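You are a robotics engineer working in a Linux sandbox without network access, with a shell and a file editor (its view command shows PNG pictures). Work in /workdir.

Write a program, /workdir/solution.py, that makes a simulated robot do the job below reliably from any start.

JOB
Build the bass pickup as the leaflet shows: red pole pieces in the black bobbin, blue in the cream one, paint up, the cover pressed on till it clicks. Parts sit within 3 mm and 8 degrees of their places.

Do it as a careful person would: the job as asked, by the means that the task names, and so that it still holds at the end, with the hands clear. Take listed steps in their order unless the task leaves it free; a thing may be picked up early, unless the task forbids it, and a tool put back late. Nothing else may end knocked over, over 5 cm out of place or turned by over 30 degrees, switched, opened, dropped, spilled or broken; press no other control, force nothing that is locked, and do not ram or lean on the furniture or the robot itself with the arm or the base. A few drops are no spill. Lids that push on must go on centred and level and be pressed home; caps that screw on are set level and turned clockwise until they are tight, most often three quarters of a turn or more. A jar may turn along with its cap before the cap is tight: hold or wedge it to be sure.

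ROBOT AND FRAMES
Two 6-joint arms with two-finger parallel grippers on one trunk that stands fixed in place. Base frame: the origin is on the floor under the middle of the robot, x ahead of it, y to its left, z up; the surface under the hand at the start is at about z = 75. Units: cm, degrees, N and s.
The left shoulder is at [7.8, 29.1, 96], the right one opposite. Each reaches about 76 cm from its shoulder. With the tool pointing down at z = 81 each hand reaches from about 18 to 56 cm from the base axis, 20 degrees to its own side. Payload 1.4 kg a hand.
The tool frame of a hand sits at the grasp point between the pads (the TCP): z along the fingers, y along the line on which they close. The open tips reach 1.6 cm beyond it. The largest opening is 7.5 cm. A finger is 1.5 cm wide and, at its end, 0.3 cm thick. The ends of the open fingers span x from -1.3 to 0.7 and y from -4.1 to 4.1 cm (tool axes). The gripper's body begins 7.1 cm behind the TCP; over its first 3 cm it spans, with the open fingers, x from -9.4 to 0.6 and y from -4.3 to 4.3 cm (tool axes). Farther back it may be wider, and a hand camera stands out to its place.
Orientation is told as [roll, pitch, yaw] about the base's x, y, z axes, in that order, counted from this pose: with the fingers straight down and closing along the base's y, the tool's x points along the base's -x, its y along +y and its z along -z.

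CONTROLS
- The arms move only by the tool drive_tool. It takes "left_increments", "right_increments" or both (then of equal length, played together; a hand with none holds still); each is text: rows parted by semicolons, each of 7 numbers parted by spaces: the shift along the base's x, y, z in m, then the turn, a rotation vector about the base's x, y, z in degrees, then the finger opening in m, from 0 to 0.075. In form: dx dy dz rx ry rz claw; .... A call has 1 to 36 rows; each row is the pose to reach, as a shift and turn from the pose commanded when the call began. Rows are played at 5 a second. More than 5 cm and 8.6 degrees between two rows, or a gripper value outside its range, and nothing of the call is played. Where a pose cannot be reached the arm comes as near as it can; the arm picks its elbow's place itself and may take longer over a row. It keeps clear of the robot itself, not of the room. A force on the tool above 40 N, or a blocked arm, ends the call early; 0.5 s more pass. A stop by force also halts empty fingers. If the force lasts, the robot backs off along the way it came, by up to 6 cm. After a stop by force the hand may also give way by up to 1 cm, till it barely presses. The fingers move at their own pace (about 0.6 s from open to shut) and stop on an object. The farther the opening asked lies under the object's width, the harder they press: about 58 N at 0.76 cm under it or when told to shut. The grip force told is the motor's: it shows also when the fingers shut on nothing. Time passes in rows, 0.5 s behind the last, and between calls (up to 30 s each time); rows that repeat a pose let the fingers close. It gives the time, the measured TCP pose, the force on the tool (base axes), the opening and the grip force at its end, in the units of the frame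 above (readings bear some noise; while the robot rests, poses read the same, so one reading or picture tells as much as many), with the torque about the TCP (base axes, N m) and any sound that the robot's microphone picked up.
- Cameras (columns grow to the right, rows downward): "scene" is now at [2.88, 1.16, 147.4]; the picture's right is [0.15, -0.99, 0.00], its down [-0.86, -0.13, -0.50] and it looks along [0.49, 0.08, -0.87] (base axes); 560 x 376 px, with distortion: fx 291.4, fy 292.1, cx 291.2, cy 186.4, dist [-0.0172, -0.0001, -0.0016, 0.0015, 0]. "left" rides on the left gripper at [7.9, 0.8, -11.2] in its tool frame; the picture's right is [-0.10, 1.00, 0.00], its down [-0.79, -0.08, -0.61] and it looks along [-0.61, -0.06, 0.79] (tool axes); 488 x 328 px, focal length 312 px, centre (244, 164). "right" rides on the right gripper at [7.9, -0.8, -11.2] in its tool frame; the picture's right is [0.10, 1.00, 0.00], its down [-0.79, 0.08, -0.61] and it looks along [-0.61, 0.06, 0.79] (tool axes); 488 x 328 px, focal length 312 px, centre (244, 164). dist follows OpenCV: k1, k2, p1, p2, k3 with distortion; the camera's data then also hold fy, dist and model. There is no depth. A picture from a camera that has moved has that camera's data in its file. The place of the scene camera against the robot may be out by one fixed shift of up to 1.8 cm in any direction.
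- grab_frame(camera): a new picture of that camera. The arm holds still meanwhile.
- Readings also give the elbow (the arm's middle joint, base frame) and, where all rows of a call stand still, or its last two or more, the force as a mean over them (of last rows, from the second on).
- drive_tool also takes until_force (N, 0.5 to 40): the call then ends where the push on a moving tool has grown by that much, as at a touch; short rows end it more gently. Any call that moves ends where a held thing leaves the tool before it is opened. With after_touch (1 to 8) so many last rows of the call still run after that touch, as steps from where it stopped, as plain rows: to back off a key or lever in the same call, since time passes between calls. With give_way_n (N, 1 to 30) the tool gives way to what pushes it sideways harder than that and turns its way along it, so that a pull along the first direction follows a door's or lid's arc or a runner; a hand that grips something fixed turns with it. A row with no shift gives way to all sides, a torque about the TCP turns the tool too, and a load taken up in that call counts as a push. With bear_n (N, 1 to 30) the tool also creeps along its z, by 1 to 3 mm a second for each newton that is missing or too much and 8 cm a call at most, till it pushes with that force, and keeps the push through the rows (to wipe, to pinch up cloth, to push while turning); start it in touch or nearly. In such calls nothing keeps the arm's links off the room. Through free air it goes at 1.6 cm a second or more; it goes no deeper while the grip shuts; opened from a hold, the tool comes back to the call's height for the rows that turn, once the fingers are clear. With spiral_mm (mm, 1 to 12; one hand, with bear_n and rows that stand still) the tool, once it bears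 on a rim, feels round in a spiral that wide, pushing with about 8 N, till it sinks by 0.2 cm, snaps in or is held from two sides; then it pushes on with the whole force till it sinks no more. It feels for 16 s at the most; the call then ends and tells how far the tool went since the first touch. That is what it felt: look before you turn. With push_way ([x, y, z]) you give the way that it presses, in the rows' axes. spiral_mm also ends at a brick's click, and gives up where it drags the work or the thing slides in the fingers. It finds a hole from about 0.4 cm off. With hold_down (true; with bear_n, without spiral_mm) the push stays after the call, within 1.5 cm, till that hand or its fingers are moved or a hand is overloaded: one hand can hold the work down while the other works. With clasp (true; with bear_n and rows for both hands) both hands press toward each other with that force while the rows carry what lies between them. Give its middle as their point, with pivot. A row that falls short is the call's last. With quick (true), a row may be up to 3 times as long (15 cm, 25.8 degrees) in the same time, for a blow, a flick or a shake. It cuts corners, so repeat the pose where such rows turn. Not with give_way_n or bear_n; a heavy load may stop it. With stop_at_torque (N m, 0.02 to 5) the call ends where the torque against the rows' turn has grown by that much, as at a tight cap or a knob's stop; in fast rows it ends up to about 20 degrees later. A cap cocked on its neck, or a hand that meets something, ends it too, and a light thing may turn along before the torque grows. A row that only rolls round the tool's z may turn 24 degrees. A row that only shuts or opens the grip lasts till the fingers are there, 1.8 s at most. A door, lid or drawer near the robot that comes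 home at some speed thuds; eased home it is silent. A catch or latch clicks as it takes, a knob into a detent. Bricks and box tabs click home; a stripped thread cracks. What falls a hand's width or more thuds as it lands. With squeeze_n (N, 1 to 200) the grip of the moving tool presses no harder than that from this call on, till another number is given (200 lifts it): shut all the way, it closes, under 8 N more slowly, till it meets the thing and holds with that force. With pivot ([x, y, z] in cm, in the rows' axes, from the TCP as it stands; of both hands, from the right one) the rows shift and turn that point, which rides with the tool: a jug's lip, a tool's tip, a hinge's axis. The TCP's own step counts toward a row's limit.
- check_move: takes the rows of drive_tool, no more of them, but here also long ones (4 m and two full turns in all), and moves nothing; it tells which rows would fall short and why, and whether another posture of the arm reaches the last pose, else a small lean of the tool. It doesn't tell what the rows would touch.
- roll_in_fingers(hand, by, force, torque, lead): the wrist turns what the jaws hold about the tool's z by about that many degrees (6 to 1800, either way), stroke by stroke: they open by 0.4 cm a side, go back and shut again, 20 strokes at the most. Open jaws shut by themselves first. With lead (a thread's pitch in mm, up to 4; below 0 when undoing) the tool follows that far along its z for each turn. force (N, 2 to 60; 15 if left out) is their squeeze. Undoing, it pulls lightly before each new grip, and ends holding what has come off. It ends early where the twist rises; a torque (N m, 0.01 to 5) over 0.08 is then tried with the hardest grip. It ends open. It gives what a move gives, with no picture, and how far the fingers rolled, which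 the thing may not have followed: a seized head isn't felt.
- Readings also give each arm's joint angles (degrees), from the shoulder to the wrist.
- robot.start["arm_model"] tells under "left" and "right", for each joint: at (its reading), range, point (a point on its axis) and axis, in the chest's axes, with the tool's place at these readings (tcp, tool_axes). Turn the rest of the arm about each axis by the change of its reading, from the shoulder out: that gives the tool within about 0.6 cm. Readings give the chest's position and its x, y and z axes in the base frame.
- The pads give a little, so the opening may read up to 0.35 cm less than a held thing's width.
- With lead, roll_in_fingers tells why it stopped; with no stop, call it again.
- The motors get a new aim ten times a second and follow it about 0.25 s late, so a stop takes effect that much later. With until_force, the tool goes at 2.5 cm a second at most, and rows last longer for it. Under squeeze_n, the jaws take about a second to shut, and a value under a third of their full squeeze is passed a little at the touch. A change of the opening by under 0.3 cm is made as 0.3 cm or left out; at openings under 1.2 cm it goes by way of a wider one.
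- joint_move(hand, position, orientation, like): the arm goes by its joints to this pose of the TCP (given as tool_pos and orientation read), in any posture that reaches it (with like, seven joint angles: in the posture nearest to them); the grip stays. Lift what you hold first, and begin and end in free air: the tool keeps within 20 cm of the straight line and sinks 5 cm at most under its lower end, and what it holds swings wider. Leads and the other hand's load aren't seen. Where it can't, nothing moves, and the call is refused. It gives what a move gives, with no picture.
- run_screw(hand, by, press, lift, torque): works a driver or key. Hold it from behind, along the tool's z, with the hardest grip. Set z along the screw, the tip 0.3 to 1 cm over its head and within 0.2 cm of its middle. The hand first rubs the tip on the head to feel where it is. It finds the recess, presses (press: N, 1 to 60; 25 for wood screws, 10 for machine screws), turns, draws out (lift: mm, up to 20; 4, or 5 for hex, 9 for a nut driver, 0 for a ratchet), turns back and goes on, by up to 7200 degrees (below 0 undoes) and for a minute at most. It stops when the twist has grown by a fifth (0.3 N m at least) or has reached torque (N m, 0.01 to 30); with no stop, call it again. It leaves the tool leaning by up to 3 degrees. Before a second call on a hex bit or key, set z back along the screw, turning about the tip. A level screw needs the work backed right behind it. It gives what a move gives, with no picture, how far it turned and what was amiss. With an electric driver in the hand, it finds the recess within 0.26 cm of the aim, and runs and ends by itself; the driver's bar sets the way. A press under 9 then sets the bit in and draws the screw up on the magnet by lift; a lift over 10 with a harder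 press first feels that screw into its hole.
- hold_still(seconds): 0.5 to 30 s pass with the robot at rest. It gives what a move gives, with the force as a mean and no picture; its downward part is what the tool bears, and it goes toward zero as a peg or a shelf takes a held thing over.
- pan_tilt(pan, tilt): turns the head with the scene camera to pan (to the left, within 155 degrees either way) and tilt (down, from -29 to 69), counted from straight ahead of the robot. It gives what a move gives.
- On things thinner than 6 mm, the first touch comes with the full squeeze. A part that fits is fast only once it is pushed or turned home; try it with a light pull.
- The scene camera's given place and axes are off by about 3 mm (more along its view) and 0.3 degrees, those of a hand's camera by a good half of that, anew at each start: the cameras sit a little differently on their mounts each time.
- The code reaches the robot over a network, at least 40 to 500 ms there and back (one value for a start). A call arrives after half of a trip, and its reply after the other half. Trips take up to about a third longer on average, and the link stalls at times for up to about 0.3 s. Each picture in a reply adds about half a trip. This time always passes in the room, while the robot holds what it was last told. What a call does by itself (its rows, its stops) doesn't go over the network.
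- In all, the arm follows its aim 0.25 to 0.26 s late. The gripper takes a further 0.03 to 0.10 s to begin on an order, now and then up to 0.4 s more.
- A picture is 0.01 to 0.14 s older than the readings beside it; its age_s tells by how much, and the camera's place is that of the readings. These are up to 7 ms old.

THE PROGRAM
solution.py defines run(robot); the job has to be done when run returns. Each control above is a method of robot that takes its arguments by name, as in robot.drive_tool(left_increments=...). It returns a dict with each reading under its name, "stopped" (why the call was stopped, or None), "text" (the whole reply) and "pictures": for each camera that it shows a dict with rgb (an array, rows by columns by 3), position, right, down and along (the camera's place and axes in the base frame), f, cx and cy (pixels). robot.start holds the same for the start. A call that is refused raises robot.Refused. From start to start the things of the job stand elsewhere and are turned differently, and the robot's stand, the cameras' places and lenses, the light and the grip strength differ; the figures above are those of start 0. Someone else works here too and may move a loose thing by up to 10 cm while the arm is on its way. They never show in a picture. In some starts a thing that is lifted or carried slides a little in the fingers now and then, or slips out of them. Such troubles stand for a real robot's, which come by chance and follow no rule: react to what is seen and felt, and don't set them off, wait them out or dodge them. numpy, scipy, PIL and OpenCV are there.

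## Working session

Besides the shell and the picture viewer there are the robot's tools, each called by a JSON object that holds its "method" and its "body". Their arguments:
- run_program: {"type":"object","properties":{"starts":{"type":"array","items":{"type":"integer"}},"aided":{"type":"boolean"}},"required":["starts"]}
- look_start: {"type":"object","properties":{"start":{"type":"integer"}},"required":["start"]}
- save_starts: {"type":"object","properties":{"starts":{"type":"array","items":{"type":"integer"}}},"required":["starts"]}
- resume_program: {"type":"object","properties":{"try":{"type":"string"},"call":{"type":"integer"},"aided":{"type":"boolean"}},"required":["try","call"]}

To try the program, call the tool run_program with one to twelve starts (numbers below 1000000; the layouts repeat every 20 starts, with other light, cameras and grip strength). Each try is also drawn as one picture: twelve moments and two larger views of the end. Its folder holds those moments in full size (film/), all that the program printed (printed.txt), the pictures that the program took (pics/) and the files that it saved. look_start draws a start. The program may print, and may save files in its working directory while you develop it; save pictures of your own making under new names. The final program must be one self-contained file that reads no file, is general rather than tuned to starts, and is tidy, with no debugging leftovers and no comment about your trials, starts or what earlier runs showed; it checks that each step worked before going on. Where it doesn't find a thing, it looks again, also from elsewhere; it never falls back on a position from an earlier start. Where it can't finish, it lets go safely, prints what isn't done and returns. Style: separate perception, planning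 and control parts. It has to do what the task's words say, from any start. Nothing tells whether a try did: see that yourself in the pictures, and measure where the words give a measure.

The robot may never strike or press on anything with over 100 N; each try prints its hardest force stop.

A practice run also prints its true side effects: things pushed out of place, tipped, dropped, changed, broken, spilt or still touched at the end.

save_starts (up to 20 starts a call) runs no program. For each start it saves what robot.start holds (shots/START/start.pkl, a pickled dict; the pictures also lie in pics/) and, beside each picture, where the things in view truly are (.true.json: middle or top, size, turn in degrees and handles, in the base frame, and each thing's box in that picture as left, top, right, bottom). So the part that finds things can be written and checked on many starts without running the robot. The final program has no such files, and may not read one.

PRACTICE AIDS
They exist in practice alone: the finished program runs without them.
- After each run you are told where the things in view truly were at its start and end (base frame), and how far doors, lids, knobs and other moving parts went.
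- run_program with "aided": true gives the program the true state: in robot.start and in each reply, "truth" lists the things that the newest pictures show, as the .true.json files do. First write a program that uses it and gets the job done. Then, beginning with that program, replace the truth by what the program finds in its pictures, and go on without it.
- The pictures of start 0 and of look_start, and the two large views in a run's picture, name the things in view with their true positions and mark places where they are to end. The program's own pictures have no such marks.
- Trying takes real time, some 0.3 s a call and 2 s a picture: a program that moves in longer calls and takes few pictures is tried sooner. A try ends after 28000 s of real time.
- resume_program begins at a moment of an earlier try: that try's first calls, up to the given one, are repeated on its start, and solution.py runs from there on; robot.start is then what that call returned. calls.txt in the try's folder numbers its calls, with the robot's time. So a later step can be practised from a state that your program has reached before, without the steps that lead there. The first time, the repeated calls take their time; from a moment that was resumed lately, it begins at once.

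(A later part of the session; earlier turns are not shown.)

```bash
        """A grip with which a lying pole piece can be stood up, or None."""
        options = [(cost + 3 * self.left_tilt(pose.inv @ part.pose), hand, pose, opening)
                   for h in self.hands for cost, hand, pose, opening in self.grips(h, part)
                   if self.left_tilt(pose.inv @ part.pose) < STANDS_UP_TO - 1]
        return cheapest(self.vary(options), lambda hand, pose, opening: self.strain(hand, pose, opening, part, 2.5))

    def any_grip(self, part):
        options = [(cost + 0.2 * angle_between(pose.R[:, 2], -EZ), hand, pose, opening)
                   for h in self.hands for cost, hand, pose, opening in self.grips(h, part)]
        if part.kind == "pole" and part.tilt > 160:
            options = [option for option in options if angle_between(option[2].R[:, 2], -EZ) > 15]
        return cheapest(self.vary(options), lambda hand, pose, opening: self.strain(hand, pose, opening, part, 2.5))

    def set_down(self, hand, part, grasp):
        """Where to put a gripped part on the board for a new grip: upright if the hand can turn it
        that far, else lying so that it can be stood up from there. Gives the part's pose, or None."""
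        wanted = self.standing_pitch(grasp)
        stands = part.kind != "pole" or self.left_tilt(grasp) < STANDS_UP_TO
        if not stands:
            wanted -= 90 * np.sign(wanted)
        pitch = np.clip(wanted, *PITCH_RANGE)
        pitches = [p for p in (pitch, pitch - 3 * np.sign(pitch), pitch - 6 * np.sign(pitch))
                   if abs(p - wanted) < (STANDS_UP_TO + 1 if stands else 58)]
        others = [solid for solid in self.scene.solids([part]) if solid not in SUPPORTS[:2]]
        options = []
        for spot in self.SPOTS:
            room = min(solid.distance(spot + 0.3 * EZ) for solid in others)
            ahead = bearing(hand, spot)
            if room > part.half[0] + 0.9:
                cost = 4 * max(0, 4 - room) + 0.25 * np.linalg.norm(spot - part.middle) + 0.2 * np.linalg.norm(spot)
                options += [(cost + 2 * abs(p - wanted) + (0 if stands else 0.2 * abs(abs(yaw) - 80)), spot,
                             tool_axes(ahead + yaw, p) @ grasp.R) for yaw in range(-105, 106, 15) for p in pitches]

        def placed(spot, R):
            if part.kind != "pole":
                R = turn_onto(R[:, 2], EZ) @ R if abs(grasp.R[1, 2]) < 0.14 else R
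            moved = part.at(Pose(R, spot + R[:, 2] * part.half[2]))
            return moved.at(moved.pose.shifted(-EZ * moved.solid().surface()[:, 2].min()))

        def strain(spot, R):
            moved = placed(spot, R)
            points = moved.solid().surface()
            if (np.abs(points[:, :2]) > np.subtract(BOARD_HALF, 0.5)).any() or min(
                    solid.distance(points).min() for solid in others) < 0.8:
                return np.inf
            cost = self.strain(hand, moved.pose @ grasp.inv, HANDLING[part.kind].opening, part, 2.5)
            if cost < np.inf and not stands:
                lying = placed(spot, turn_onto(R[:, 2], R[:, 2] * [1, 1, 0]) @ R)
                real, part.pose = part.pose, lying.pose
                cost += 0 if self.raising(part) else 25
                part.pose = real
            return cost
        best = cheapest(self.vary(options), strain)
        return best and placed(*best[1:]).pose

    def route(self, hand, goal, opening):
        """Poses that take the hand to a goal through free air, rising first as far as needed."""
        start, board = hand.pose, hand.calibration.board.inv
        but, carried = ([hand.load], hand.load.at(hand.grasp).solid().surface()) if hand.load else ([], None)
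        for straight, rise in itertools.product((True, False), (0, 1, 2, 3, 4.5, 6, 8, 11, 16, 22)):
            height = min(start(TIP)[2], goal(TIP)[2]) + rise
            first, last = (pose.shifted(upward(pose) * max(0, height - pose(TIP)[2])) for pose in (start, goal))
            if comfort(hand, [first]) < -0.5 or comfort(hand, [last]) < 0:
                continue
            q_first, q_last = hand.joints_for(first), hand.joints_for(last)
            shares = np.linspace(0, 1, 31)
            poses = [board @ hand.model.hand(q_first + (q_last - q_first) * s) for s in shares]
            if straight:
                poses = [tip_at(first(TIP) + (last(TIP) - first(TIP)) * s, pose.R) for s, pose in zip(shares, poses)]
            if self.scene.clearance(poses, opening, but, carried) > 1.3 and comfort(hand, poses[2:]) > 0:
                return poses
        return None
E
python3 - <<'E'
s=open('/workdir/src/a_geometry.py').read()
s=s.replace("import copy\n","import copy\nimport itertools\nfrom dataclasses import dataclass\n")
open('/workdir/src/a_geometry.py','w').write(s)
s=open('/workdir/src/e_scene.py').read()
s=s.replace("def hand_points(opening):","@functools.lru_cache(64)\ndef hand_points(opening):").replace("points = hand_points(opening)","points = hand_points(round(float(opening), 1))")
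open('/workdir/src/e_scene.py','w').write(s)
s=open('/workdir/src/a_geometry.py').read()
s=s.replace("import copy\n","import copy\nimport functools\n")
open('/workdir/src/a_geometry.py','w').write(s)
E
cat > src/h_control.py <<'E'
# ======================================================================================
# Control: one hand
# ======================================================================================

class Trouble(Exception):
    """A step could not be done as planned."""


def blend(a, b, share):
    return a.nudged(a.twist_to(b) * share)


def paced(poses, step):
    """Rows along a chain of poses, about `step` cm or 2.5 * step degrees apart, that begin and end gently."""
    twists = np.array([a.twist_to(b) for a, b in zip(poses, poses[1:])])
    lengths = np.maximum(np.linalg.norm(twists[:, :3], axis=1) / step,
                         np.degrees(np.linalg.norm(twists[:, 3:], axis=1)) / min(2.5 * step, 6))
    marks = np.r_[0, np.cumsum(lengths + 1e-6)]
    share = np.linspace(0, 1, int(marks[-1]) + 2)[1:]
    places = np.interp((share + share * share * (3 - 2 * share)) / 2 * marks[-1], marks, np.arange(len(poses)))
    return [poses[k].nudged(twists[k] * (place - k))
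            for place in places for k in [min(int(place), len(twists) - 1)]]


class Hand:
    """An arm with its gripper and camera. Poses are true poses in the board's frame, apart from
    commands, which are in the robot's own terms."""

    FULL_OPENING = 7.5
    TRAIL = np.array([0, 0, -0.2, 0, 0, 0])
    WIGGLE = np.radians([1.2, 0, 0, 0, 1.5, 1.5])

    def __init__(self, robot, side, calibration):
        self.robot, self.side, self.calibration = robot, side, calibration
        self.model = calibration.arms[side]
        self.chain = self.model.chain
        self.q = self.chain.q0
        self.opening = self.FULL_OPENING
        self.correction, self.trim = np.zeros(6), self.TRAIL
        self.load = self.grasp = self.first_grasp = None
        self.parked = False
        self.read(robot.start)
        self.command = self.measured

    def read(self, reply):
        self.reply = reply
        axes = Rotation.from_euler("xyz", reply[f"{self.side}_orientation"], degrees=True)
        self.measured = Pose(axes.as_matrix() @ TOOL_DOWN, reply[f"{self.side}_tool_pos"])
        self.width = reply[f"{self.side}_grip_width"]
        self.update_joints(self.measured)

    def update_joints(self, tool):
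        read = np.radians(self.reply[f"{self.side}_joint angles"])[Chain.MOVING]
        q = self.chain.solve(tool, read)
        self.q = read if q is None else q

    @property
    def pose(self):
        """Where the hand is, going by the readings and the last picture."""
        return (self.calibration.board.inv @ self.model.hand(self.q)).nudged(self.correction)

    @property
    def lag(self):
        """How far the hand stays above its command."""
        return self.measured.p[2] - self.command.p[2]

    def locate(self, camera):
        self.correction = np.zeros(6)
        self.correction = self.pose.twist_to(camera @ self.model.camera_on_hand().inv)

    def joints_for(self, goal, seed=None):
        return self.model.readings_for(self.calibration.board @ goal, seed)

    def commands_for(self, goals):
        commands, q = [], self.q
        for goal in goals:
            q = self.joints_for(goal, q)
            if q is None or self.chain.margin(q) < -1:
                raise Trouble(f"the {self.side} hand can't reach there")
            commands.append(self.chain.pose(q))
        return commands

    def play(self, commands, openings=None, **options):
        """Plays commands as rows; raises Trouble if they are cut short."""
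        openings = np.broadcast_to(self.opening if openings is None else openings, len(commands))
        self.parked = False
        for first in range(0, len(commands), 36):
            rows = []
            for command, width in zip(commands[first:first + 36], openings[first:]):
                twist = self.command.twist_to(command)
                rows.append(" ".join(f"{v:.6f}" for v in (*twist[:3] / 100, *np.degrees(twist[3:]), width / 100)))
            try:
                self.read(self.robot.drive_tool(**{f"{self.side}_increments": ";".join(rows)}, **options))
            except self.robot.Refused as refusal:
                raise Trouble(f"a move was refused: {refusal}")
            self.command, self.opening = command, width
            if "commanded pose is now" in self.reply["text"]:
                self.command = self.measured
            if self.reply["stopped"]:
                raise Trouble(f"the {self.side} hand was stopped: {self.reply['stopped']}")

    def sweep(self, q_goal):
        """Takes the joints evenly to q_goal."""
        q_now = self.chain.solve(self.command, self.q)
        q_now = self.q if q_now is None else q_now
        poses = [self.chain.pose(q_now + (q_goal - q_now) * s) for s in np.linspace(0, 1, 21)]
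        self.play(paced([self.command] + poses[1:], 3.2) + poses[-1:])

    def rows_along(self, route, goal):
        """Rows that rise to a route, follow it and come down on a goal."""
        *route, goal = self.commands_for(route + [goal])
        rows = paced([self.command, route[0]], 1.0)
        return len(rows), rows + paced(route, 3.0) + paced([route[-1], goal], 1.2)

    def shift(self, shift, step=0.7):
        self.play(paced([self.command, self.command.shifted(self.calibration.board.R @ shift)], step))

    def descend(self, aim, lift, beyond=0.0):
        """Rises to `lift` above a pose, shakes the upright joints to one side of their friction,
        and comes down on the pose, so that it lands alike each time; then goes on by `beyond`."""
        up, goal = upward(aim), aim.nudged(self.trim)
        heights = np.r_[lift, np.arange(0.7, lift - 0.2, 0.45)[::-1], 0.4, 0.2, 0.05, 0.05]
        heights = np.r_[heights, -np.linspace(0, beyond, 5)[1:], -beyond] if beyond else np.r_[heights[:-2], 0, 0]
        top, *down = self.commands_for([goal.shifted(up * h) for h in heights])
        rows = [self.command.shifted(up * max(0, (top.p - self.command.p) @ up))]
        aside = self.chain.pose(self.chain.solve(top, self.q) + self.WIGGLE)
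        self.play(paced([self.command] + rows, 0.8) + rows + paced(rows + [aside], 2.5) + [aside, top, top] + down)

    def learn(self, aim, gain=1.0):
        """Corrects later descents by how far the hand is from its aim."""
        self.trim = self.trim + gain * self.pose.twist_to(aim)

    def grip(self, opening, rows=3):
        self.play([self.command] * rows, opening, squeeze_n=SQUEEZE)

    def snap(self):
        """A new picture with the fingers masked out, placed by the readings."""
        picture = Picture(self.robot.grab_frame(camera=self.side)["pictures"][self.side])
        self.update_joints(picture.camera @ self.model.read_mount.inv)
        picture.camera = self.pose @ self.model.camera_on_hand()
        return picture.without(self.model.fingers(self.width))
E
cat > src/i_workshop.py <<'E'
# ======================================================================================
# Control: getting about and looking
# ======================================================================================

class Workshop:
    """Both hands and what they know of the table."""

    def __init__(self, robot):
        self.robot = robot
        self.calibration = Calibration(robot.start)
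        self.hands = [Hand(robot, side, self.calibration) for side in SIDES]
        self.scene = Scene()
        self.planner = Planner(self.scene, self.hands)
        self.volume = Volume()
        self.board_found = False

    @staticmethod
    def outward(hand):
        return 1 if hand.side == "left" else -1

    def go_high(self, hand, position, pitch=0.0):
        """Moves high above the table to a place given in the robot's own terms, if it can."""
        x, y, z = position
        q = hand.chain.solve(Pose(tool_axes(0, pitch), (x, y * self.outward(hand), z)))
        if q is not None and hand.chain.margin(q) > 1:
            hand.sweep(q)

    def park(self, hand):
        if hand.parked:
            return
        if self.board_found:
            self.travel(hand, self.calibration.board.inv @ Pose(tool_axes(), (22, 42 * self.outward(hand), 100)))
        else:
            self.go_high(hand, (22, 42, 100))
        hand.parked = True

    def travel(self, hand, goal, opening=None):
        """Takes the hand to a pose through free air, with the other hand out of the way."""
        if self.board_found and goal.p[2] < 22:
            self.park(self.hands[hand is self.hands[0]])
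        opening = hand.opening if opening is None else opening
        route = self.planner.route(hand, goal, max(opening, hand.opening, hand.width))
        if route is None:
            raise Trouble(f"no free way for the {hand.side} hand")
        rising, rows = hand.rows_along(route, goal)
        hand.correction, hand.trim = np.zeros(6), hand.TRAIL
        hand.play(rows, [hand.opening] * rising + [opening] * (len(rows) - rising))

    def look(self, hand, learn=True):
        """A new picture, placed by the board's edges in it. What the hand holds is measured anew."""
        picture = hand.snap()
        if hand.load:
            self.measure_grasp(hand, picture)
        fit = self.calibration.observe(hand.side, picture.hiding([p.solid() for p in self.scene.parts], 3),
                                       hand.q, learn)
        self.place_camera(hand, picture, fit.camera)
        return picture

    @staticmethod
    def place_camera(hand, picture, camera):
        picture.camera = camera
        hand.locate(camera)
        if hand.load:
            hand.load.pose = hand.pose @ hand.grasp

    @staticmethod
    def measure_grasp(hand, picture):
        """Finds the held part in the fingers, also if it has slid."""
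        frame = picture.camera @ hand.model.camera_on_hand().inv
        held = hand.load.at(frame @ hand.first_grasp)
        steady = follow(held, picture, (0.1, 0.04, 0.05, 1.5, 2.5, 1.5), frame)
        slid = follow(held, picture, (0.3, 0.1, 0.35, 5, 10, 2), frame)
        fit = slid if slid.score > steady.score + 4 + 0.05 * slid.shown else steady
        say('grasp', 'SLID' * (fit is slid), tw(fit.x), fit.matched, fit.shown, round(getattr(fit, 'paint', 0), 2), round(steady.score), round(slid.score), hand.width)
        if hand.width < 2 * hand.load.half[0] - 0.4 or not fit.seen:
            raise Trouble(f"the {hand.load} isn't in the fingers as it should be")
        hand.load.pose, hand.grasp = fit.pose, frame.inv @ fit.pose
        if fit is slid:
            hand.first_grasp = hand.grasp

    def find_board(self, hand):
        """Looks for a rack from high up, and begins the arm's calibration on it."""
        places = [((x, y, 98), pitch) for y in (18, 11, 24) for x, pitch in ((28, 4), (21, 8), (35, 0))]
        if self.board_found:
            x, y, _ = self.calibration.board(RACK_AT[SIDES.index(hand.side)] + (0,))
            places.insert(0, ((x - 2, abs(y), 98), 0))
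        for number, (position, pitch) in enumerate(places):
            self.go_high(hand, position, pitch)
            picture = Picture(self.robot.grab_frame(camera=hand.side)["pictures"][hand.side])
            hand.update_joints(picture.camera @ hand.model.read_mount.inv)
            if number == 0:
                hand.model.measure_mount([Picture(self.robot.start["pictures"][hand.side]), picture], hand.width)
            picture = picture.without(hand.model.fingers(hand.width))
            fits = [self.calibration.match(hand.side, picture, hand.q, guess)
                    for guess in self.calibration.guesses(hand.side, picture, hand.q)]
            fit = max(fits, key=lambda f: f.matched - 0.4 * f.shown, default=None)
            if fit and fit.share > 0.7 and fit.matched > 90:
                self.calibration.update(hand.side, fit.x, fit.information)
                self.board_found = hand.calibrated = True
                return
        raise Trouble(f"the {hand.side} camera doesn't find the work board")

    def views(self, hand, shots):
        """Pictures of points, each from about a distance, yaw and pitch, as far as the hand can go there."""
        turns = sorted(itertools.product((0, 15, -15, 30, -30, 50, -50), (0, -8, 8, -16, 16, -26)),
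                       key=lambda t: abs(t[0]) / 2.5 + abs(t[1]))
        pictures = []
        for point, distance, yaw, pitch in shots:
            for more_yaw, more_pitch in turns:
                pose = viewpoint(hand, point, distance, tool_axes(yaw + more_yaw, pitch + more_pitch))
                if (comfort(hand, [pose]) > 5 and self.scene.clearance([pose], hand.FULL_OPENING) > 2.0
                        and self.planner.route(hand, pose, hand.FULL_OPENING)):
                    self.travel(hand, pose, hand.FULL_OPENING)
                    pictures.append(self.look(hand))
                    break
        return pictures

    def survey(self, hand):
        """Pictures of this hand's half of the table, from which the arm is calibrated as well."""
        side = self.outward(hand)
        shots = [(-9, 12, 31, 0, 8), (-9, 27, 31, 0, 8), (0, 27, 31, 0, 2), (9, 25, 31, 0, -4), (9, 9, 31, -15, -4),
                 (0, 9, 31, -15, 2), (0, 2, 26, -85, 0), (-2, 17, 27, -60, -12), (-1, 20, 28, 65, 0)]
        return self.views(hand, [(np.array([x, y * side, 0]), distance, yaw * side, pitch)
                                 for x, y, distance, yaw, pitch in shots])

    def close_views(self, point, hand=None):
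        hand = hand or min(self.hands, key=lambda h: np.linalg.norm(self.calibration.board(point) - h.chain.points[0]))
        ahead = bearing(hand, point)
        return self.views(hand, [(point, 22, ahead + yaw, pitch) for yaw, pitch in ((-75, 8), (0, 12), (75, 8))])

    def take_stock(self, wanted):
        """Surveys the table and finds the wanted parts on it anew."""
        pictures = []
        for hand in self.hands:
            if not hand.calibrated:
                self.park(self.hands[hand is self.hands[0]])
                self.find_board(hand)
            pictures += self.survey(hand)
        self.scene.parts[:] = [part for part in self.scene.parts if part.fitted]
        for slot in sorted(wanted, key=lambda s: -s.half[0]):
            part = self.find(slot, pictures)
            for _ in range(2):
                if part and part.sureness < 0.6 and slot.kind != "pole":
                    pictures += self.close_views(part.middle)
                    part = self.find(slot, pictures)
            if part and part.sureness > 0.4:
                self.scene.parts.append(part)
                say('found', str(part), part.middle, round(part.tilt), float(part.sureness))

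    def find(self, like, pictures):
        if like.kind == "pole":
            return find_pole(like.colour, pictures, self.scene, self.volume)
        return find_block(like.kind, pictures, self.scene, self.volume)

    def inspect(self, part, hand=None):
        """Measures from close by how a loose part lies."""
        pictures = self.close_views(part.middle, hand)
        self.scene.parts.remove(part)
        found = self.find(part, pictures)
        self.scene.parts.append(part)
        if not found or found.colour != part.colour or found.sureness < 0.45:
            raise Trouble(f"the {part} isn't where it was")
        say('inspected', str(part), found.middle, found.middle - part.middle, round(found.tilt), found.pose.R[:, 2], float(found.sureness))
        part.pose, part.sureness = found.pose, 1.0
E
cat > src/j_assembly.py <<'E'
# ======================================================================================
# Control: handling the parts
# ======================================================================================

class Aimer:
    """Chooses where to try next for a hole whose measured place may be a little off."""

    SCATTER = 0.05

    def __init__(self, capture, random):
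        self.capture = capture
        self.places = random.normal(size=(400, 2)) * np.repeat([0.04, 0.12], 200)[:, None]
        self.weights = np.ones(len(self.places))
        self.offset = np.zeros(2)

    def missed(self, offset):
        self.weights *= 1 - 0.85 * np.exp(-0.5 * ((self.places - offset) ** 2).sum(1) / self.capture ** 2)
        apart = ((self.places[:, None] - self.places) ** 2).sum(2)
        self.offset = self.places[(np.exp(-0.5 * apart / (self.capture ** 2 + self.SCATTER ** 2)) @ self.weights).argmax()]


class Assembler(Workshop):
    """Takes parts, sets them down and puts them in their places."""

    def track(self, part, picture):
        """Brings a loose part's pose up to date from one picture."""
        nearer = [other.solid() for other in self.scene.parts if other is not part and (
            np.linalg.norm(other.middle - picture.camera.p) < np.linalg.norm(part.middle - picture.camera.p))]
        tilted = part.tilt > 3
        spread = pole_spread(part, 0.25) if part.kind == "pole" else (0.25, 0.25, 0.05 * tilted, tilted, tilted, 2)
        fit = follow(part, picture.hiding(nearer), spread)
        say('track', tw(fit.x), fit.matched, fit.shown, round(getattr(fit, 'paint', 0), 2))
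        if not fit.seen:
            raise Trouble(f"the {part} isn't where it was")
        part.pose = fit.pose

    def pick(self, part, hand, pose, opening):
        """Grips a loose part with the hand at a pose, and lifts it."""
        grip, up = part.pose.inv @ pose, upward(pose)
        lift = next((h for h in (1.2, 1.6, 2.0, 2.5, 3.0) if self.scene.clearance([pose.shifted(up * h)], opening) > 0.7
                     and (pose(TIP) + up * h)[2] > part.solid().outline()[:, 2].max() + 0.5), 3.0)
        self.travel(hand, pose.shifted(up * (lift + 1)), opening)
        aim = pose.shifted(up * lift)
        hand.descend(aim, 1.0)
        self.track(part, self.look(hand))
        hand.learn(aim)
        for _ in range(5):
            aim = part.pose @ grip
            hand.descend(aim, lift)
            self.track(part, self.look(hand))
            error = hand.pose(TIP) - (part.pose @ grip)(TIP)
            say('pick error', error * 10, 'lag', hand.lag * 10)
            if np.hypot(*error[:2]) < 0.18 and abs(error[2]) < 0.12:
                break
            hand.learn(aim, 0.8)
        else:
            raise Trouble(f"the {hand.side} hand doesn't get to the {part}")
        grasp = hand.pose.inv @ part.pose
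        hand.grip(0, rows=6)
        hand.load, hand.grasp = part, self.squared(part, grasp, hand.width)
        hand.first_grasp = hand.grasp
        self.look(hand, learn=False)
        hand.first_grasp = hand.grasp
        hand.shift(up * 2.0, 0.5)
        self.look(hand, learn=False)

    @staticmethod
    def squared(part, grasp, width):
        """The pose in the hand that the closing fingers push a part into."""
        held = part.at(grasp)
        axis = grasp.R[:, 2 if part.kind == "pole" else 1]
        R = turn_onto(axis, axis * [1, 0, 1]) @ grasp.R
        if part.kind != "pole" and width < 2 * part.half[0] + 0.04:
            R = turn_onto(R[:, 0], EY * np.sign(R[1, 0])) @ R
        return Pose(R, held.middle * [1, 0, 1] + R[:, 2] * part.half[2])

    def let_go(self, hand, opening):
        hand.grip(opening, rows=4)
        hand.load = None
        hand.shift(upward(hand.pose) * 3.0, 0.6)

    def set_down(self, hand):
        """Puts the held part on a free spot of the board, to be gripped anew."""
        part = hand.load
        goal = self.planner.set_down(hand, part, hand.grasp)
        if goal is None:
            raise Trouble(f"no room to set the {part} down")
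        aim = goal @ hand.grasp.inv
        say('set down', goal.p, round(part.at(goal).tilt), 'pitch', self.planner.standing_pitch(hand.grasp))
        self.travel(hand, aim.shifted(EZ * 2.0))
        hand.descend(aim.shifted(EZ * 0.6), 1.4)
        self.look(hand, learn=False)
        hand.learn(aim.shifted(EZ * 0.6))
        height = part.at(aim @ hand.grasp).solid().surface()[:, 2].min()
        hand.descend(aim.shifted(-EZ * (height + 0.1)), 1.8)
        self.look(hand, learn=False)
        say('down', part.solid().surface()[:, 2].min(), round(part.tilt), hand.lag)
        self.let_go(hand, HANDLING[part.kind].opening)
        part.sureness = 0.0

    def sight(self, hand, slot):
        """Measures the held part against what surrounds its place."""
        picture = self.look(hand, learn=False)
        base = self.bobbin_under(slot)
        if base:
            edges = BOBBIN_EDGES[BOBBIN_EDGES.drop >= 0]
            edges = edges[base.pose(edges.points)[:, 0] * np.sign(base.pose.p[0]) > 0.1]
            covering = [p.solid() for p in self.scene.parts if p.kind != "bobbin"]
        else:
            base, edges, covering = Part("cover", "", Pose()), PLATE_EDGES, [p.solid() for p in self.scene.parts]
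        measured = base.at(base.pose)
        fit = fit_part(measured, [picture.hiding(covering)], (0.1, 0.1, 0.03, 0.2, 0.2, 0.7), edges=edges)
        say('ref', tw(fit.x), fit.matched, fit.shown)
        self.place_camera(hand, picture, base.pose @ measured.pose.inv @ picture.camera)
        return picture

    def bobbin_under(self, slot):
        return next((p for p in self.scene.parts if slot.kind == "pole" and p.kind == "bobbin" and p.fitted
                     and abs(p.pose.p[0] - slot.pose.p[0]) < 1), None)

    def insert(self, hand, slot):
        """Tries the held part on its place until it goes in, and lets it go there. Gives whether it did."""
        part, handling = hand.load, HANDLING[slot.kind]
        choice = self.planner.insertion(hand, part, hand.grasp, slot)
        if choice is None:
            return False
        goal, aimer = choice[1], Aimer(handling.capture, self.planner.random)

        def aim_at(height):
            return goal.shifted(np.r_[aimer.offset, height]) @ hand.grasp.inv

        self.travel(hand, aim_at(handling.rim + 2.4))
        for height in (1.0, 0.3):
            aim = aim_at(handling.rim + height)
            hand.descend(aim, 1.9 - height if height < 1 else 1.4)
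            self.sight(hand, slot)
            say('trial', tw(goal.twist_to(part.pose)), 'lag', hand.lag * 10)
            hand.learn(aim)
        free_lag = hand.lag
        for _ in range(16):
            aim = aim_at(handling.rim)
            hand.descend(aim, 1.7, handling.push)
            picture = self.sight(hand, slot)
            sunk = slot.foot[2] + handling.rim - part.solid().outline()[:, 2].max() + 2 * part.half[2]
            say('PECK', (part.foot - slot.foot) * 10, 'sunk', sunk * 10, 'lag', (hand.lag - free_lag) * 10, tw(goal.twist_to(part.pose))[3:], 'aim', aimer.offset * 10)
            if sunk > 0.4 * handling.push and hand.lag - free_lag < 0.4 * handling.push and self.lower(hand, slot, goal):
                return True
            if part.kind == "pole":
                self.rest_on(hand, picture, slot.foot[2] + handling.rim)
            aimed = part.at(aim @ hand.grasp)
            yaw = part.pose.twist_to(aimed.pose)[5] * (part.kind != "pole")
            hand.trim = hand.trim + 0.65 * np.r_[(aimed.foot - part.foot)[:2], 0, 0, 0, yaw]
            aimer.missed((part.foot - slot.foot)[:2])
            say('   ray', (part.foot - slot.foot)[:2] * 10)
        return False

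    @staticmethod
    def rest_on(hand, picture, height):
        """Corrects the grasp of a pole piece whose foot is known to stand at a height."""
        part = hand.load
        part.pose = part.pose.shifted(picture.on_level(picture.project(part.foot), height) - part.foot)
        hand.grasp = hand.first_grasp = hand.pose.inv @ part.pose

    def lower(self, hand, slot, goal):
        """Takes a part that has entered its place down as far as the fingers allow, and lets it go."""
        part, handling = hand.load, HANDLING[slot.kind]
        height = self.planner.release_height(goal @ hand.grasp.inv, slot, part) or handling.rim - 0.55
        way = part.pose.p[2] - goal.p[2] - height
        if way > 0.1:
            hand.shift(-EZ * way, 0.2)
            self.sight(hand, slot)
        say('lowered', height, tw(goal.twist_to(part.pose)), hand.lag * 10)
        if part.pose.p[2] - goal.p[2] > min(height + 0.35, handling.rim - 0.3):
            return False
        self.let_go(hand, handling.release)
        part.pose = goal
        return True

    def height_in_place(self, hand, part, slot):
        """How far above its place a part sits that was let go there."""
        picture = self.look(hand)
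        others = [p.solid() for p in self.scene.parts if p is not part and p.kind == "pole" and part.kind == "pole"
                  and np.linalg.norm(p.middle - picture.camera.p) < np.linalg.norm(part.middle - picture.camera.p)]
        fit = follow(part, picture.hiding(others), (0.05, 0.05, 0.4, 2, 1, 1))
        say('in place', tw(fit.x), fit.matched, fit.shown, round(getattr(fit, 'paint', 0), 2))
        if not fit.seen:
            raise Trouble(f"the {part} isn't in its place")
        return part.at(fit.pose).solid().outline()[:, 2].max() - slot.pose.p[2]

    def fit(self, slot):
        """Brings a part into its place, by way of new grips where one isn't enough."""
        for _ in range(6):
            loose = [p for p in self.scene.parts if not p.fitted and str(p) == str(slot)]
            if not loose:
                raise Trouble(f"no {slot} is to be seen")
            part = min(loose, key=lambda p: (p.sureness > 0, p.tilt > 3, np.linalg.norm(p.middle)))
            if part.sureness < 0.5 or (part.tilt > 3 and part.sureness < 1):
                self.inspect(part)
            plan = direct = self.planner.direct(part, slot)
            if plan is None and part.kind == "pole":
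                plan = self.planner.raising(part)
            plan = plan or self.planner.any_grip(part)
            if plan is None:
                raise Trouble(f"the {part} can't be gripped")
            _, hand, pose, opening = plan
            say('PLAN', str(part), bool(direct), hand.side, plan[0], 'yaw', np.degrees(np.arctan2(-pose.R[1, 0], -pose.R[0, 0])), 'pitch', np.degrees(np.arcsin(pose.R[2, 0])), 'roll', np.degrees(np.arcsin(pose.R[2, 1])), opening)
            self.pick(part, hand, pose, opening)
            if self.insert(hand, slot):
                if self.height_in_place(hand, part, slot) > 0.3:
                    say('HIGH')
                part.fitted = True
                return
            self.set_down(hand)
        raise Trouble(f"the {slot} doesn't go in")
E
python3 - <<'E'
s=open('/workdir/src/d_calibration.py').read()
s=s.replace("def observe(self, side, picture, q, guess=None):","def observe(self, side, picture, q, learn=True):").replace("fit, place = self.match(side, picture, q, guess), self.viewer(side, q)","fit, place = self.match(side, picture, q), self.viewer(side, q)").replace("if fit.share > 0.7 and fit.matched >= 60:","if learn and fit.share > 0.7 and fit.matched >= 60:")
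open('/workdir/src/d_calibration.py','w').write(s)
s=open('/workdir/src/h_control.py').read()
s=s.replace("        self.parked = False\n        self.read","        self.parked = self.calibrated = False\n        self.read")
open('/workdir/src/h_control.py','w').write(s)
s=open('/workdir/src/i_workshop.py').read()
s=s.replace("        if self.board_found:\n            self.travel","        if hand.calibrated:\n            self.travel")
open('/workdir/src/i_workshop.py','w').write(s)
E
cat >> dev/rec.py <<'E'
def tw(t): return np.round(np.r_[t[:3]*10,np.degrees(t[3:])],1)
E
cat > dev/f1.py <<'E'
def experiment(robot):
    A=Assembler(robot);todo=slots()
    for h in A.hands: A.park(h)
    A.take_stock(todo)
    for s in todo: A.fit(s)
    note(A.scene)
E
cat > tmp/p1.py <<'E'
# offline planning check on the surveyed layouts
import sys; sys.path.insert(0,'/workdir/dev')
from surv import *
say=lambda *a:None
def desc(plan):
    if not plan: return '-'
    c,h,pose,op=plan;return '%s%.0f(y%.0f p%.0f r%.0f)'%(h.side[0],c,np.degrees(np.arctan2(-pose.R[1,0],-pose.R[0,0])),np.degrees(np.arcsin(pose.R[2,0])),np.degrees(np.arcsin(pose.R[2,1])))
V=Volume()
for r in RUNS:
    if sys.argv[1:] and r[9:] not in sys.argv[1:]: continue
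    R=Replay(r);A=Assembler(R);T=R.NOTES[-1][1][1];A.calibration.state[24:26]=[t['centre'][:2] for t in T if t['name']=='pickup baseplate'][0]
    f=f'/workdir/tmp/parts_{r}.pkl'
    if not os.path.exists(f):
        P=survey(r)
        for s in sorted(slots(),key=lambda s:-s.half[0]): A.scene.parts.append(A.find(s,P))
        pickle.dump([(p.kind,p.colour,p.pose.R,p.pose.p) for p in A.scene.parts],open(f,'wb'))
    A.scene.parts[:]=[Part(k,c,Pose(R_,p)) for k,c,R_,p in pickle.load(open(f,'rb'))]
    o=[];t0=time.time()
    for s in slots():
        part=min([p for p in A.scene.parts if not p.fitted and str(p)==str(s)],key=lambda p:(p.tilt>3,np.linalg.norm(p.middle)));d=''
        for it in range(3):
            plan=A.planner.direct(part,s)
            if plan: d+=desc(plan) if it or plan[0]>30 else plan[1].side[0]+'%.0f'%plan[0];break
            plan=(A.planner.raising(part) if part.kind=='pole' else None) or A.planner.any_grip(part);d+=desc(plan)+'>'
            if not plan: break
            g=A.planner.set_down(plan[1],part,plan[2].inv@part.pose)
            if not g: d+='noroom';break
            part.pose=g;d+='[%.0f,%.0f t%.0f]'%(*part.middle[:2],part.tilt)
            if part.tilt<45: part.pose=Pose(turn_onto(g.R[:,2],EZ)@g.R,np.r_[g.p[:2],2*part.half[2]])
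        o.append(d);part.pose=s.pose;part.fitted=True
    print(r[9:],'%.0fs'%(time.time()-t0),' '.join(o))
E
python3 tmp/p1.py
```

```text
0 1s l3 l7 l6 l9 l1 l8 l8 r8 r6 r6 r9
1 48s l12 l15 l16 l12 l8 l7 r11 r7 r34(y-3 p-43 r0)>[-8,-2 t6]r9(y36 p-10 r0) r18(y-2 p-28 r0)>[-8,-2 t90]l35(y-69 p-43 r0)>[-8,-2 t6]r10(y36 p-10 r0) r10
2 5s -> l4 l6 l2 l1 l6 r10 r9 r6 r35(y-6 p-43 r0)>[-8,-5 t6]l8(y-47 p0 r0) r12
3 66s l1 l4 l3 l3 l7 l17(y1 p-28 r0)>[7,5 t90]r52(y84 p-40 r0)>[-8,5 t9]l6(y-30 p0 r0) l7 r8 r8 r9 r16
4 2s l11 l10 r10 r12 l8 l6 r8 r9 r1 r2 r1
5 3s l6 l9 l8 l5 l4 l10 l11 r11 r5 r7 r11
11 6s l2 -> l10 l5 l2 l2 l10 r8 r9 l38(y-2 p-43 r0)>[-8,-5 t6]l9(y-58 p0 r0) r1
12 5s -> l5 l7 l4 l2 l2 r13 l12 r4 r6 r2
14 35s l7 l7 r9 l9 l2 l2 r5 r1 r12(y1 p-1 r0)>[-8,-5 t90]r35(y154 p38 r0)>[-8,-5 t6]r8(y49 p0 r0) r29(y-97 p38 r0)>[7,-8 t6]r8(y75 p0 r0) r3
17 4s l12 l15 r11 r12 l13 l9 r6 r4 r3 r31(y-89 p38 r0)>[7,-8 t6]r7(y19 p-10 r0) r1
18 4s l12 l9 r10 -> l12 l8 r3 r1 r2 r5 r1
19 1s l1 l5 l3 l2 l2 l4 l9 l7 r8 l35(y0 p-43 r0)>[-8,-2 t6]l7(y-45 p0 r0) r12
6 3s l6 l7 l7 l7 l4 l5 r10 r8 r5 r29(y-90 p38 r0)>[7,-8 t6]r11(y29 p-20 r0) r11
8 5s l13 l15 r11 r12 l10 l9 r6 r3 r2 -> r1
9 1s l4 l6 r10 l8 l4 l2 r10 r1 r1 l38(y-179 p38 r0)>[-8,-5 t6]r9(y49 p0 r0) r3
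```

```bash
cd /workdir && wc -l src/* dev/* && cat src/a_geometry.py src/b_shapes.py
```

```text
   147 src/a_geometry.py
   134 src/b_shapes.py
   241 src/c_vision.py
   176 src/d_calibration.py
   178 src/e_scene.py
   279 src/f_finding.py
   252 src/g_planning.py
   141 src/h_control.py
   164 src/i_workshop.py
   214 src/j_assembly.py
     3 dev/build.sh
    31 dev/bundle.py
    35 dev/core.py
    13 dev/e1.py
    27 dev/e2.py
   132 dev/e2lib.py
    36 dev/e3.py
     5 dev/e4.py
     6 dev/f1.py
    50 dev/fitdev.py
    47 dev/rec.py
    22 dev/replay.py
    34 dev/surv.py
    12 dev/x1.py
    18 dev/x2.py
    50 dev/x3.py
    19 dev/x4.py
    71 dev/xlib.py
  2537 total
import copy
import functools
import itertools
from dataclasses import dataclass

import cv2
import numpy as np
from scipy import ndimage, optimize
from scipy.spatial.transform import Rotation

# ======================================================================================
# Geometry
# ======================================================================================

EX, EY, EZ = np.eye(3)
TOOL_DOWN = np.diag([-1.0, 1.0, -1.0])


def unit(v):
    return np.asarray(v, float) / np.linalg.norm(v)


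def turn(vector):
    """Rotation matrix of a rotation vector (radians)."""
    return cv2.Rodrigues(np.asarray(vector, float))[0]


def turn_of(matrix):
    """Rotation vector (radians) of a rotation matrix."""
    return Rotation.from_matrix(matrix).as_rotvec()


def about(axis, degrees):
    return turn(np.asarray(axis) * np.radians(degrees))


def angle_between(a, b):
    return np.degrees(np.arccos(np.clip(unit(a) @ unit(b), -1, 1)))


def turn_onto(a, b):
    """The smallest rotation that takes direction a to direction b."""
    axis = np.cross(unit(a), unit(b))
    size = np.linalg.norm(axis)
    if size < 1e-9:
        return np.eye(3) if np.dot(a, b) > 0 else about(unit(np.cross(a, [0.3, 0.5, 0.8])), 180)
    return about(axis / size, angle_between(a, b))


def tool_axes(yaw=0.0, pitch=0.0, roll=0.0):
    """Axes of a downward tool; with a negative pitch the fingers lean away from the camera."""
    return about(EZ, yaw) @ about(EY, pitch) @ about(EX, roll) @ TOOL_DOWN


class Pose:
    """A rigid placement: axes R and origin p."""

    def __init__(self, R=None, p=(0, 0, 0)):
        self.R = np.eye(3) if R is None else R
        self.p = np.asarray(p, float)

    def __call__(self, points):
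        return np.asarray(points, float) @ self.R.T + self.p

    def __matmul__(self, other):
        return Pose(self.R @ other.R, self(other.p))

    @property
    def inv(self):
        return Pose(self.R.T, -self.p @ self.R)

    def shifted(self, shift):
        return Pose(self.R, self.p + shift)

    def nudged(self, twist):
        """Shifted by twist[:3] and turned about its own origin by twist[3:] (outer axes)."""
        return Pose(turn(twist[3:]) @ self.R, self.p + twist[:3])

    def twist_to(self, other):
        return np.r_[other.p - self.p, turn_of(other.R @ self.R.T)]


def box_corners(low, high):
    return np.array([[x, y, z] for x in (low[0], high[0]) for y in (low[1], high[1])
                     for z in (low[2], high[2])], float)


class Chain:
    """Kinematics of one arm, from the robot's own arm model."""

    MOVING = [0, 1, 3, 4, 5, 6]
    STRAIGHT_ELBOW = np.radians(13.8)

    def __init__(self, start, side):
        model = start["arm_model"][side]
        chest = np.asarray(start["chest position"], float)
        self.q0 = np.radians(model["at"])[self.MOVING]
        self.low, self.high = np.radians(model["range"])[self.MOVING].T
        self.low[2] = self.STRAIGHT_ELBOW
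        self.points = np.array(model["point"])[self.MOVING] + chest
        self.axes = np.array([unit(a) for a in np.array(model["axis"])[self.MOVING]])
        axes = Rotation.from_matrix(np.transpose(model["tool_axes"])).as_matrix()
        self.tool0 = Pose(axes, model["tcp"] + chest)

    def frames(self, q):
        """The tool's pose, and a point on and the direction of each joint's axis."""
        link, points, axes = Pose(), [], []
        for point, axis, change in zip(self.points, self.axes, q - self.q0):
            points.append(link(point))
            axes.append(link.R @ axis)
            R = turn(axis * change)
            link = link @ Pose(R, point - R @ point)
        return link @ self.tool0, np.array(points), np.array(axes)

    def pose(self, q):
        return self.frames(q)[0]

    def jacobian(self, q):
        tool, points, axes = self.frames(q)
        return tool, np.vstack([np.cross(axes, tool.p - points).T, axes.T])

    def solve(self, goal, seed=None):
        """Joint angles that put the tool at goal, or None."""
        q = self.seed(goal) if seed is None else np.array(seed)
        scale = np.array([1, 1, 1, 20, 20, 20.0])
        for _ in range(25):
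            tool, J = self.jacobian(q)
            error = tool.twist_to(goal) * scale
            size = np.linalg.norm(error)
            if size < 1e-3:
                return q
            J = J * scale[:, None]
            step = np.linalg.solve(J.T @ J + min(1.0, size) * np.eye(6), J.T @ error)
            q = q + step * min(1.0, 0.5 / np.abs(step).max())
            q[2] = max(q[2], self.STRAIGHT_ELBOW + 0.03)
        return None

    def seed(self, goal):
        reach = goal.p - self.points[0]
        azimuth = np.arctan2(reach[1], reach[0]) * self.axes[0][2]
        return np.r_[azimuth, np.radians([35, 80, 60, 90, 0])]

    def margin(self, q):
        """Degrees to the nearest end of a joint's range."""
        return np.degrees(min((q - self.low).min(), (self.high - q).min()))


# ======================================================================================
# Shapes of the parts (cm). A part's origin is the middle of its top face, its y runs
# along its length; the board's origin is on its top face, under the baseplate's middle.
# ======================================================================================

class Edges:
    """Sample points on edges, each with its direction. An edge of a wall also has the wall's
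    outward direction and `drop`, the wall's height: positive at its top, negative at its foot."""

    def __init__(self, points, tangents, outward=0.0, drop=0.0):
        self.points = np.asarray(points, float)
        self.tangents = np.broadcast_to(tangents, self.points.shape)
        self.outward = np.broadcast_to(outward, self.points.shape)
        self.drop = np.broadcast_to(drop, len(self.points))

    def __len__(self):
        return len(self.points)

    def __add__(self, other):
        return Edges(*(np.concatenate(pair) for pair in zip(self.fields(), other.fields())))

    def __radd__(self, zero):
        return self

    def __getitem__(self, keep):
        return Edges(*(field[keep] for field in self.fields()))

    def fields(self):
        return self.points, self.tangents, self.outward, self.drop


def line(a, b, spacing, outward=0.0, drop=0.0):
    a, b = np.asarray(a, float), np.asarray(b, float)
    count = max(1, int(round(np.linalg.norm(b - a) / spacing)))
    along = (np.arange(count)[:, None] + 0.5) / count
    return Edges(a + along * (b - a), unit(b - a), outward, drop)


def rectangle(middle, half, spacing, drop):
    corners = [np.add(middle, [sx * half[0], sy * half[1], 0])
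               for sx, sy in ((1, -1), (1, 1), (-1, 1), (-1, -1))]
    return sum(line(a, b, spacing, np.cross(unit(b - a), EZ), drop)
               for a, b in zip(corners, corners[1:] + corners[:1]))


def slab(top, half, spacing, height):
    """The upper and lower edges of a block."""
    return rectangle(top, half, spacing, height) + rectangle(top - height * EZ, half, spacing, -height)


def circle(middle, radius, count):
    angle = np.arange(count) * 2 * np.pi / count
    radial = np.c_[np.cos(angle), np.sin(angle), np.zeros(count)]
    return Edges(np.add(middle, radius * radial), np.cross(EZ, radial))


TABLE_Z = 75.0
BOARD_HALF, BOARD_THICK = (10.5, 26.0), 1.0
RACK_AT = [(-5.8, 16.5), (-5.8, -16.5)]
RACK_HALF, RACK_TOP, RACK_PITCH, RACK_BORE = (1.1, 6.8), 0.8, 3.6, 0.48
PLATE_HALF, PLATE_TOP, TAB_HALF, TAB_END = (2.7, 5.0), 0.3, 0.7, 6.4
PIN_X, PIN_Y, PIN_TOP, SEAT = 1.2, 4.15, 1.8, 0.2
BOBBIN_HALF, BOBBIN_HIGH, FLANGE = (1.15, 4.6), 1.2, 0.17
BORE_Y, BORE_RADIUS, PIN_HOLE_RADIUS = 1.9 * np.array([-1.5, -0.5, 0.5, 1.5]), 0.5, 0.215
COVER_HALF, COVER_HIGH, COVER_BORE = (2.6, 4.85), 2.1, 0.55
POLE_RADIUS, POLE_LONG, PAINT_LONG = 0.47, 2.1, 1.13


def board_edges():
    edges = slab((0, 0, 0), BOARD_HALF, 0.8, BOARD_THICK)
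    for x, y in RACK_AT:
        edges += slab((x, y, RACK_TOP), RACK_HALF, 0.5, RACK_TOP)
        for k in (-1.5, -0.5, 0.5, 1.5):
            edges += circle((x, y + k * RACK_PITCH, RACK_TOP), RACK_BORE, 8)
    return edges


def plate_edges():
    plate, tabs = (rectangle((0, 0, PLATE_TOP), half, 0.2, 0) + rectangle((0, 0, 0), half, 0.4, -PLATE_TOP)
                   for half in (PLATE_HALF, (TAB_HALF, TAB_END)))
    return (plate[np.abs(plate.points[:, 0]) > TAB_HALF + 0.1]
            + tabs[np.abs(tabs.points[:, 1]) > PLATE_HALF[1] + 0.15])


def bobbin_edges():
    edges = rectangle((0, 0, 0), BOBBIN_HALF, 0.2, FLANGE)
    edges += rectangle((0, 0, -FLANGE), BOBBIN_HALF, 0.3, 2 * FLANGE - BOBBIN_HIGH)
    edges += rectangle((0, 0, FLANGE - BOBBIN_HIGH), BOBBIN_HALF, 0.4, -FLANGE)
    edges += rectangle((0, 0, -BOBBIN_HIGH), BOBBIN_HALF, 0.4, -BOBBIN_HIGH)
    edges += sum(circle((0, y, 0), BORE_RADIUS, 20) for y in BORE_Y)
    return edges + sum(circle((0, y, 0), PIN_HOLE_RADIUS, 10) for y in (-PIN_Y, PIN_Y))


def cover_edges():
    edges = slab((0, 0, 0), COVER_HALF, 0.25, COVER_HIGH)
    return edges + sum(circle((x, y, 0), COVER_BORE, 14) for x in (-PIN_X, PIN_X) for y in BORE_Y)


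def pole_edges(eye):
    """The outline of a pole piece as seen from a point in its own frame."""
    bearing = np.arctan2(eye[1], eye[0])
    half = np.arccos(min(1.0, POLE_RADIUS / max(np.hypot(*eye[:2]), 1e-6)))
    edges = 0
    for depth, whole in ((0, eye[2] > 0), (PAINT_LONG, False), (POLE_LONG, eye[2] < -POLE_LONG)):
        rim = circle((0, 0, -depth), POLE_RADIUS, 22)
        edges += rim[whole | (rim.points[:, :2] @ unit(eye[:2]) > 0.1)]
    for angle in (bearing - half, bearing + half):
        top = POLE_RADIUS * np.array([np.cos(angle), np.sin(angle), 0])
        edges += line(top - 0.05 * EZ, top - (POLE_LONG - 0.05) * EZ, 0.15)
    return edges


PLATE_EDGES, BOBBIN_EDGES, COVER_EDGES = plate_edges(), bobbin_edges(), cover_edges()
BOARD_EDGES = board_edges() + PLATE_EDGES

# One finger in the tool frame, with y counted outward from its gripping face.
TIP = np.array([0.1, 0.0, 1.6])
FINGER = dict(near=(0.62, 0.0, 1.6), near_out=(0.62, 0.26, 1.6), far=(-0.45, 0.0, 1.6),
              knee=(0.62, 0.74, -1.07), shoulder=(0.62, 2.09, -4.3), heel=(-4.9, 0.18, -3.5),
              root=(0.62, 2.7, -5.4), root_top=(0.62, 2.7, -7.1), back=(-8.5, 0.3, -7.1))
CAMERA_AT = {"left": (7.88, 0.77, -11.24), "right": (7.88, -0.77, -11.24)}


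def finger_points(names, sign, opening):
    return np.array([FINGER[n] for n in names]) * [1, sign, 1] + [0, sign * opening / 2, 0]


def finger_edges(opening):
    pairs = [("near", "near_out", 0.09), ("near_out", "knee", 0.2), ("knee", "shoulder", 0.3),
             ("near", "far", 0.3), ("far", "heel", 0.6)]
    return sum(line(*finger_points(pair[:2], sign, opening), pair[2])
               for sign in (1, -1) for pair in pairs)
```

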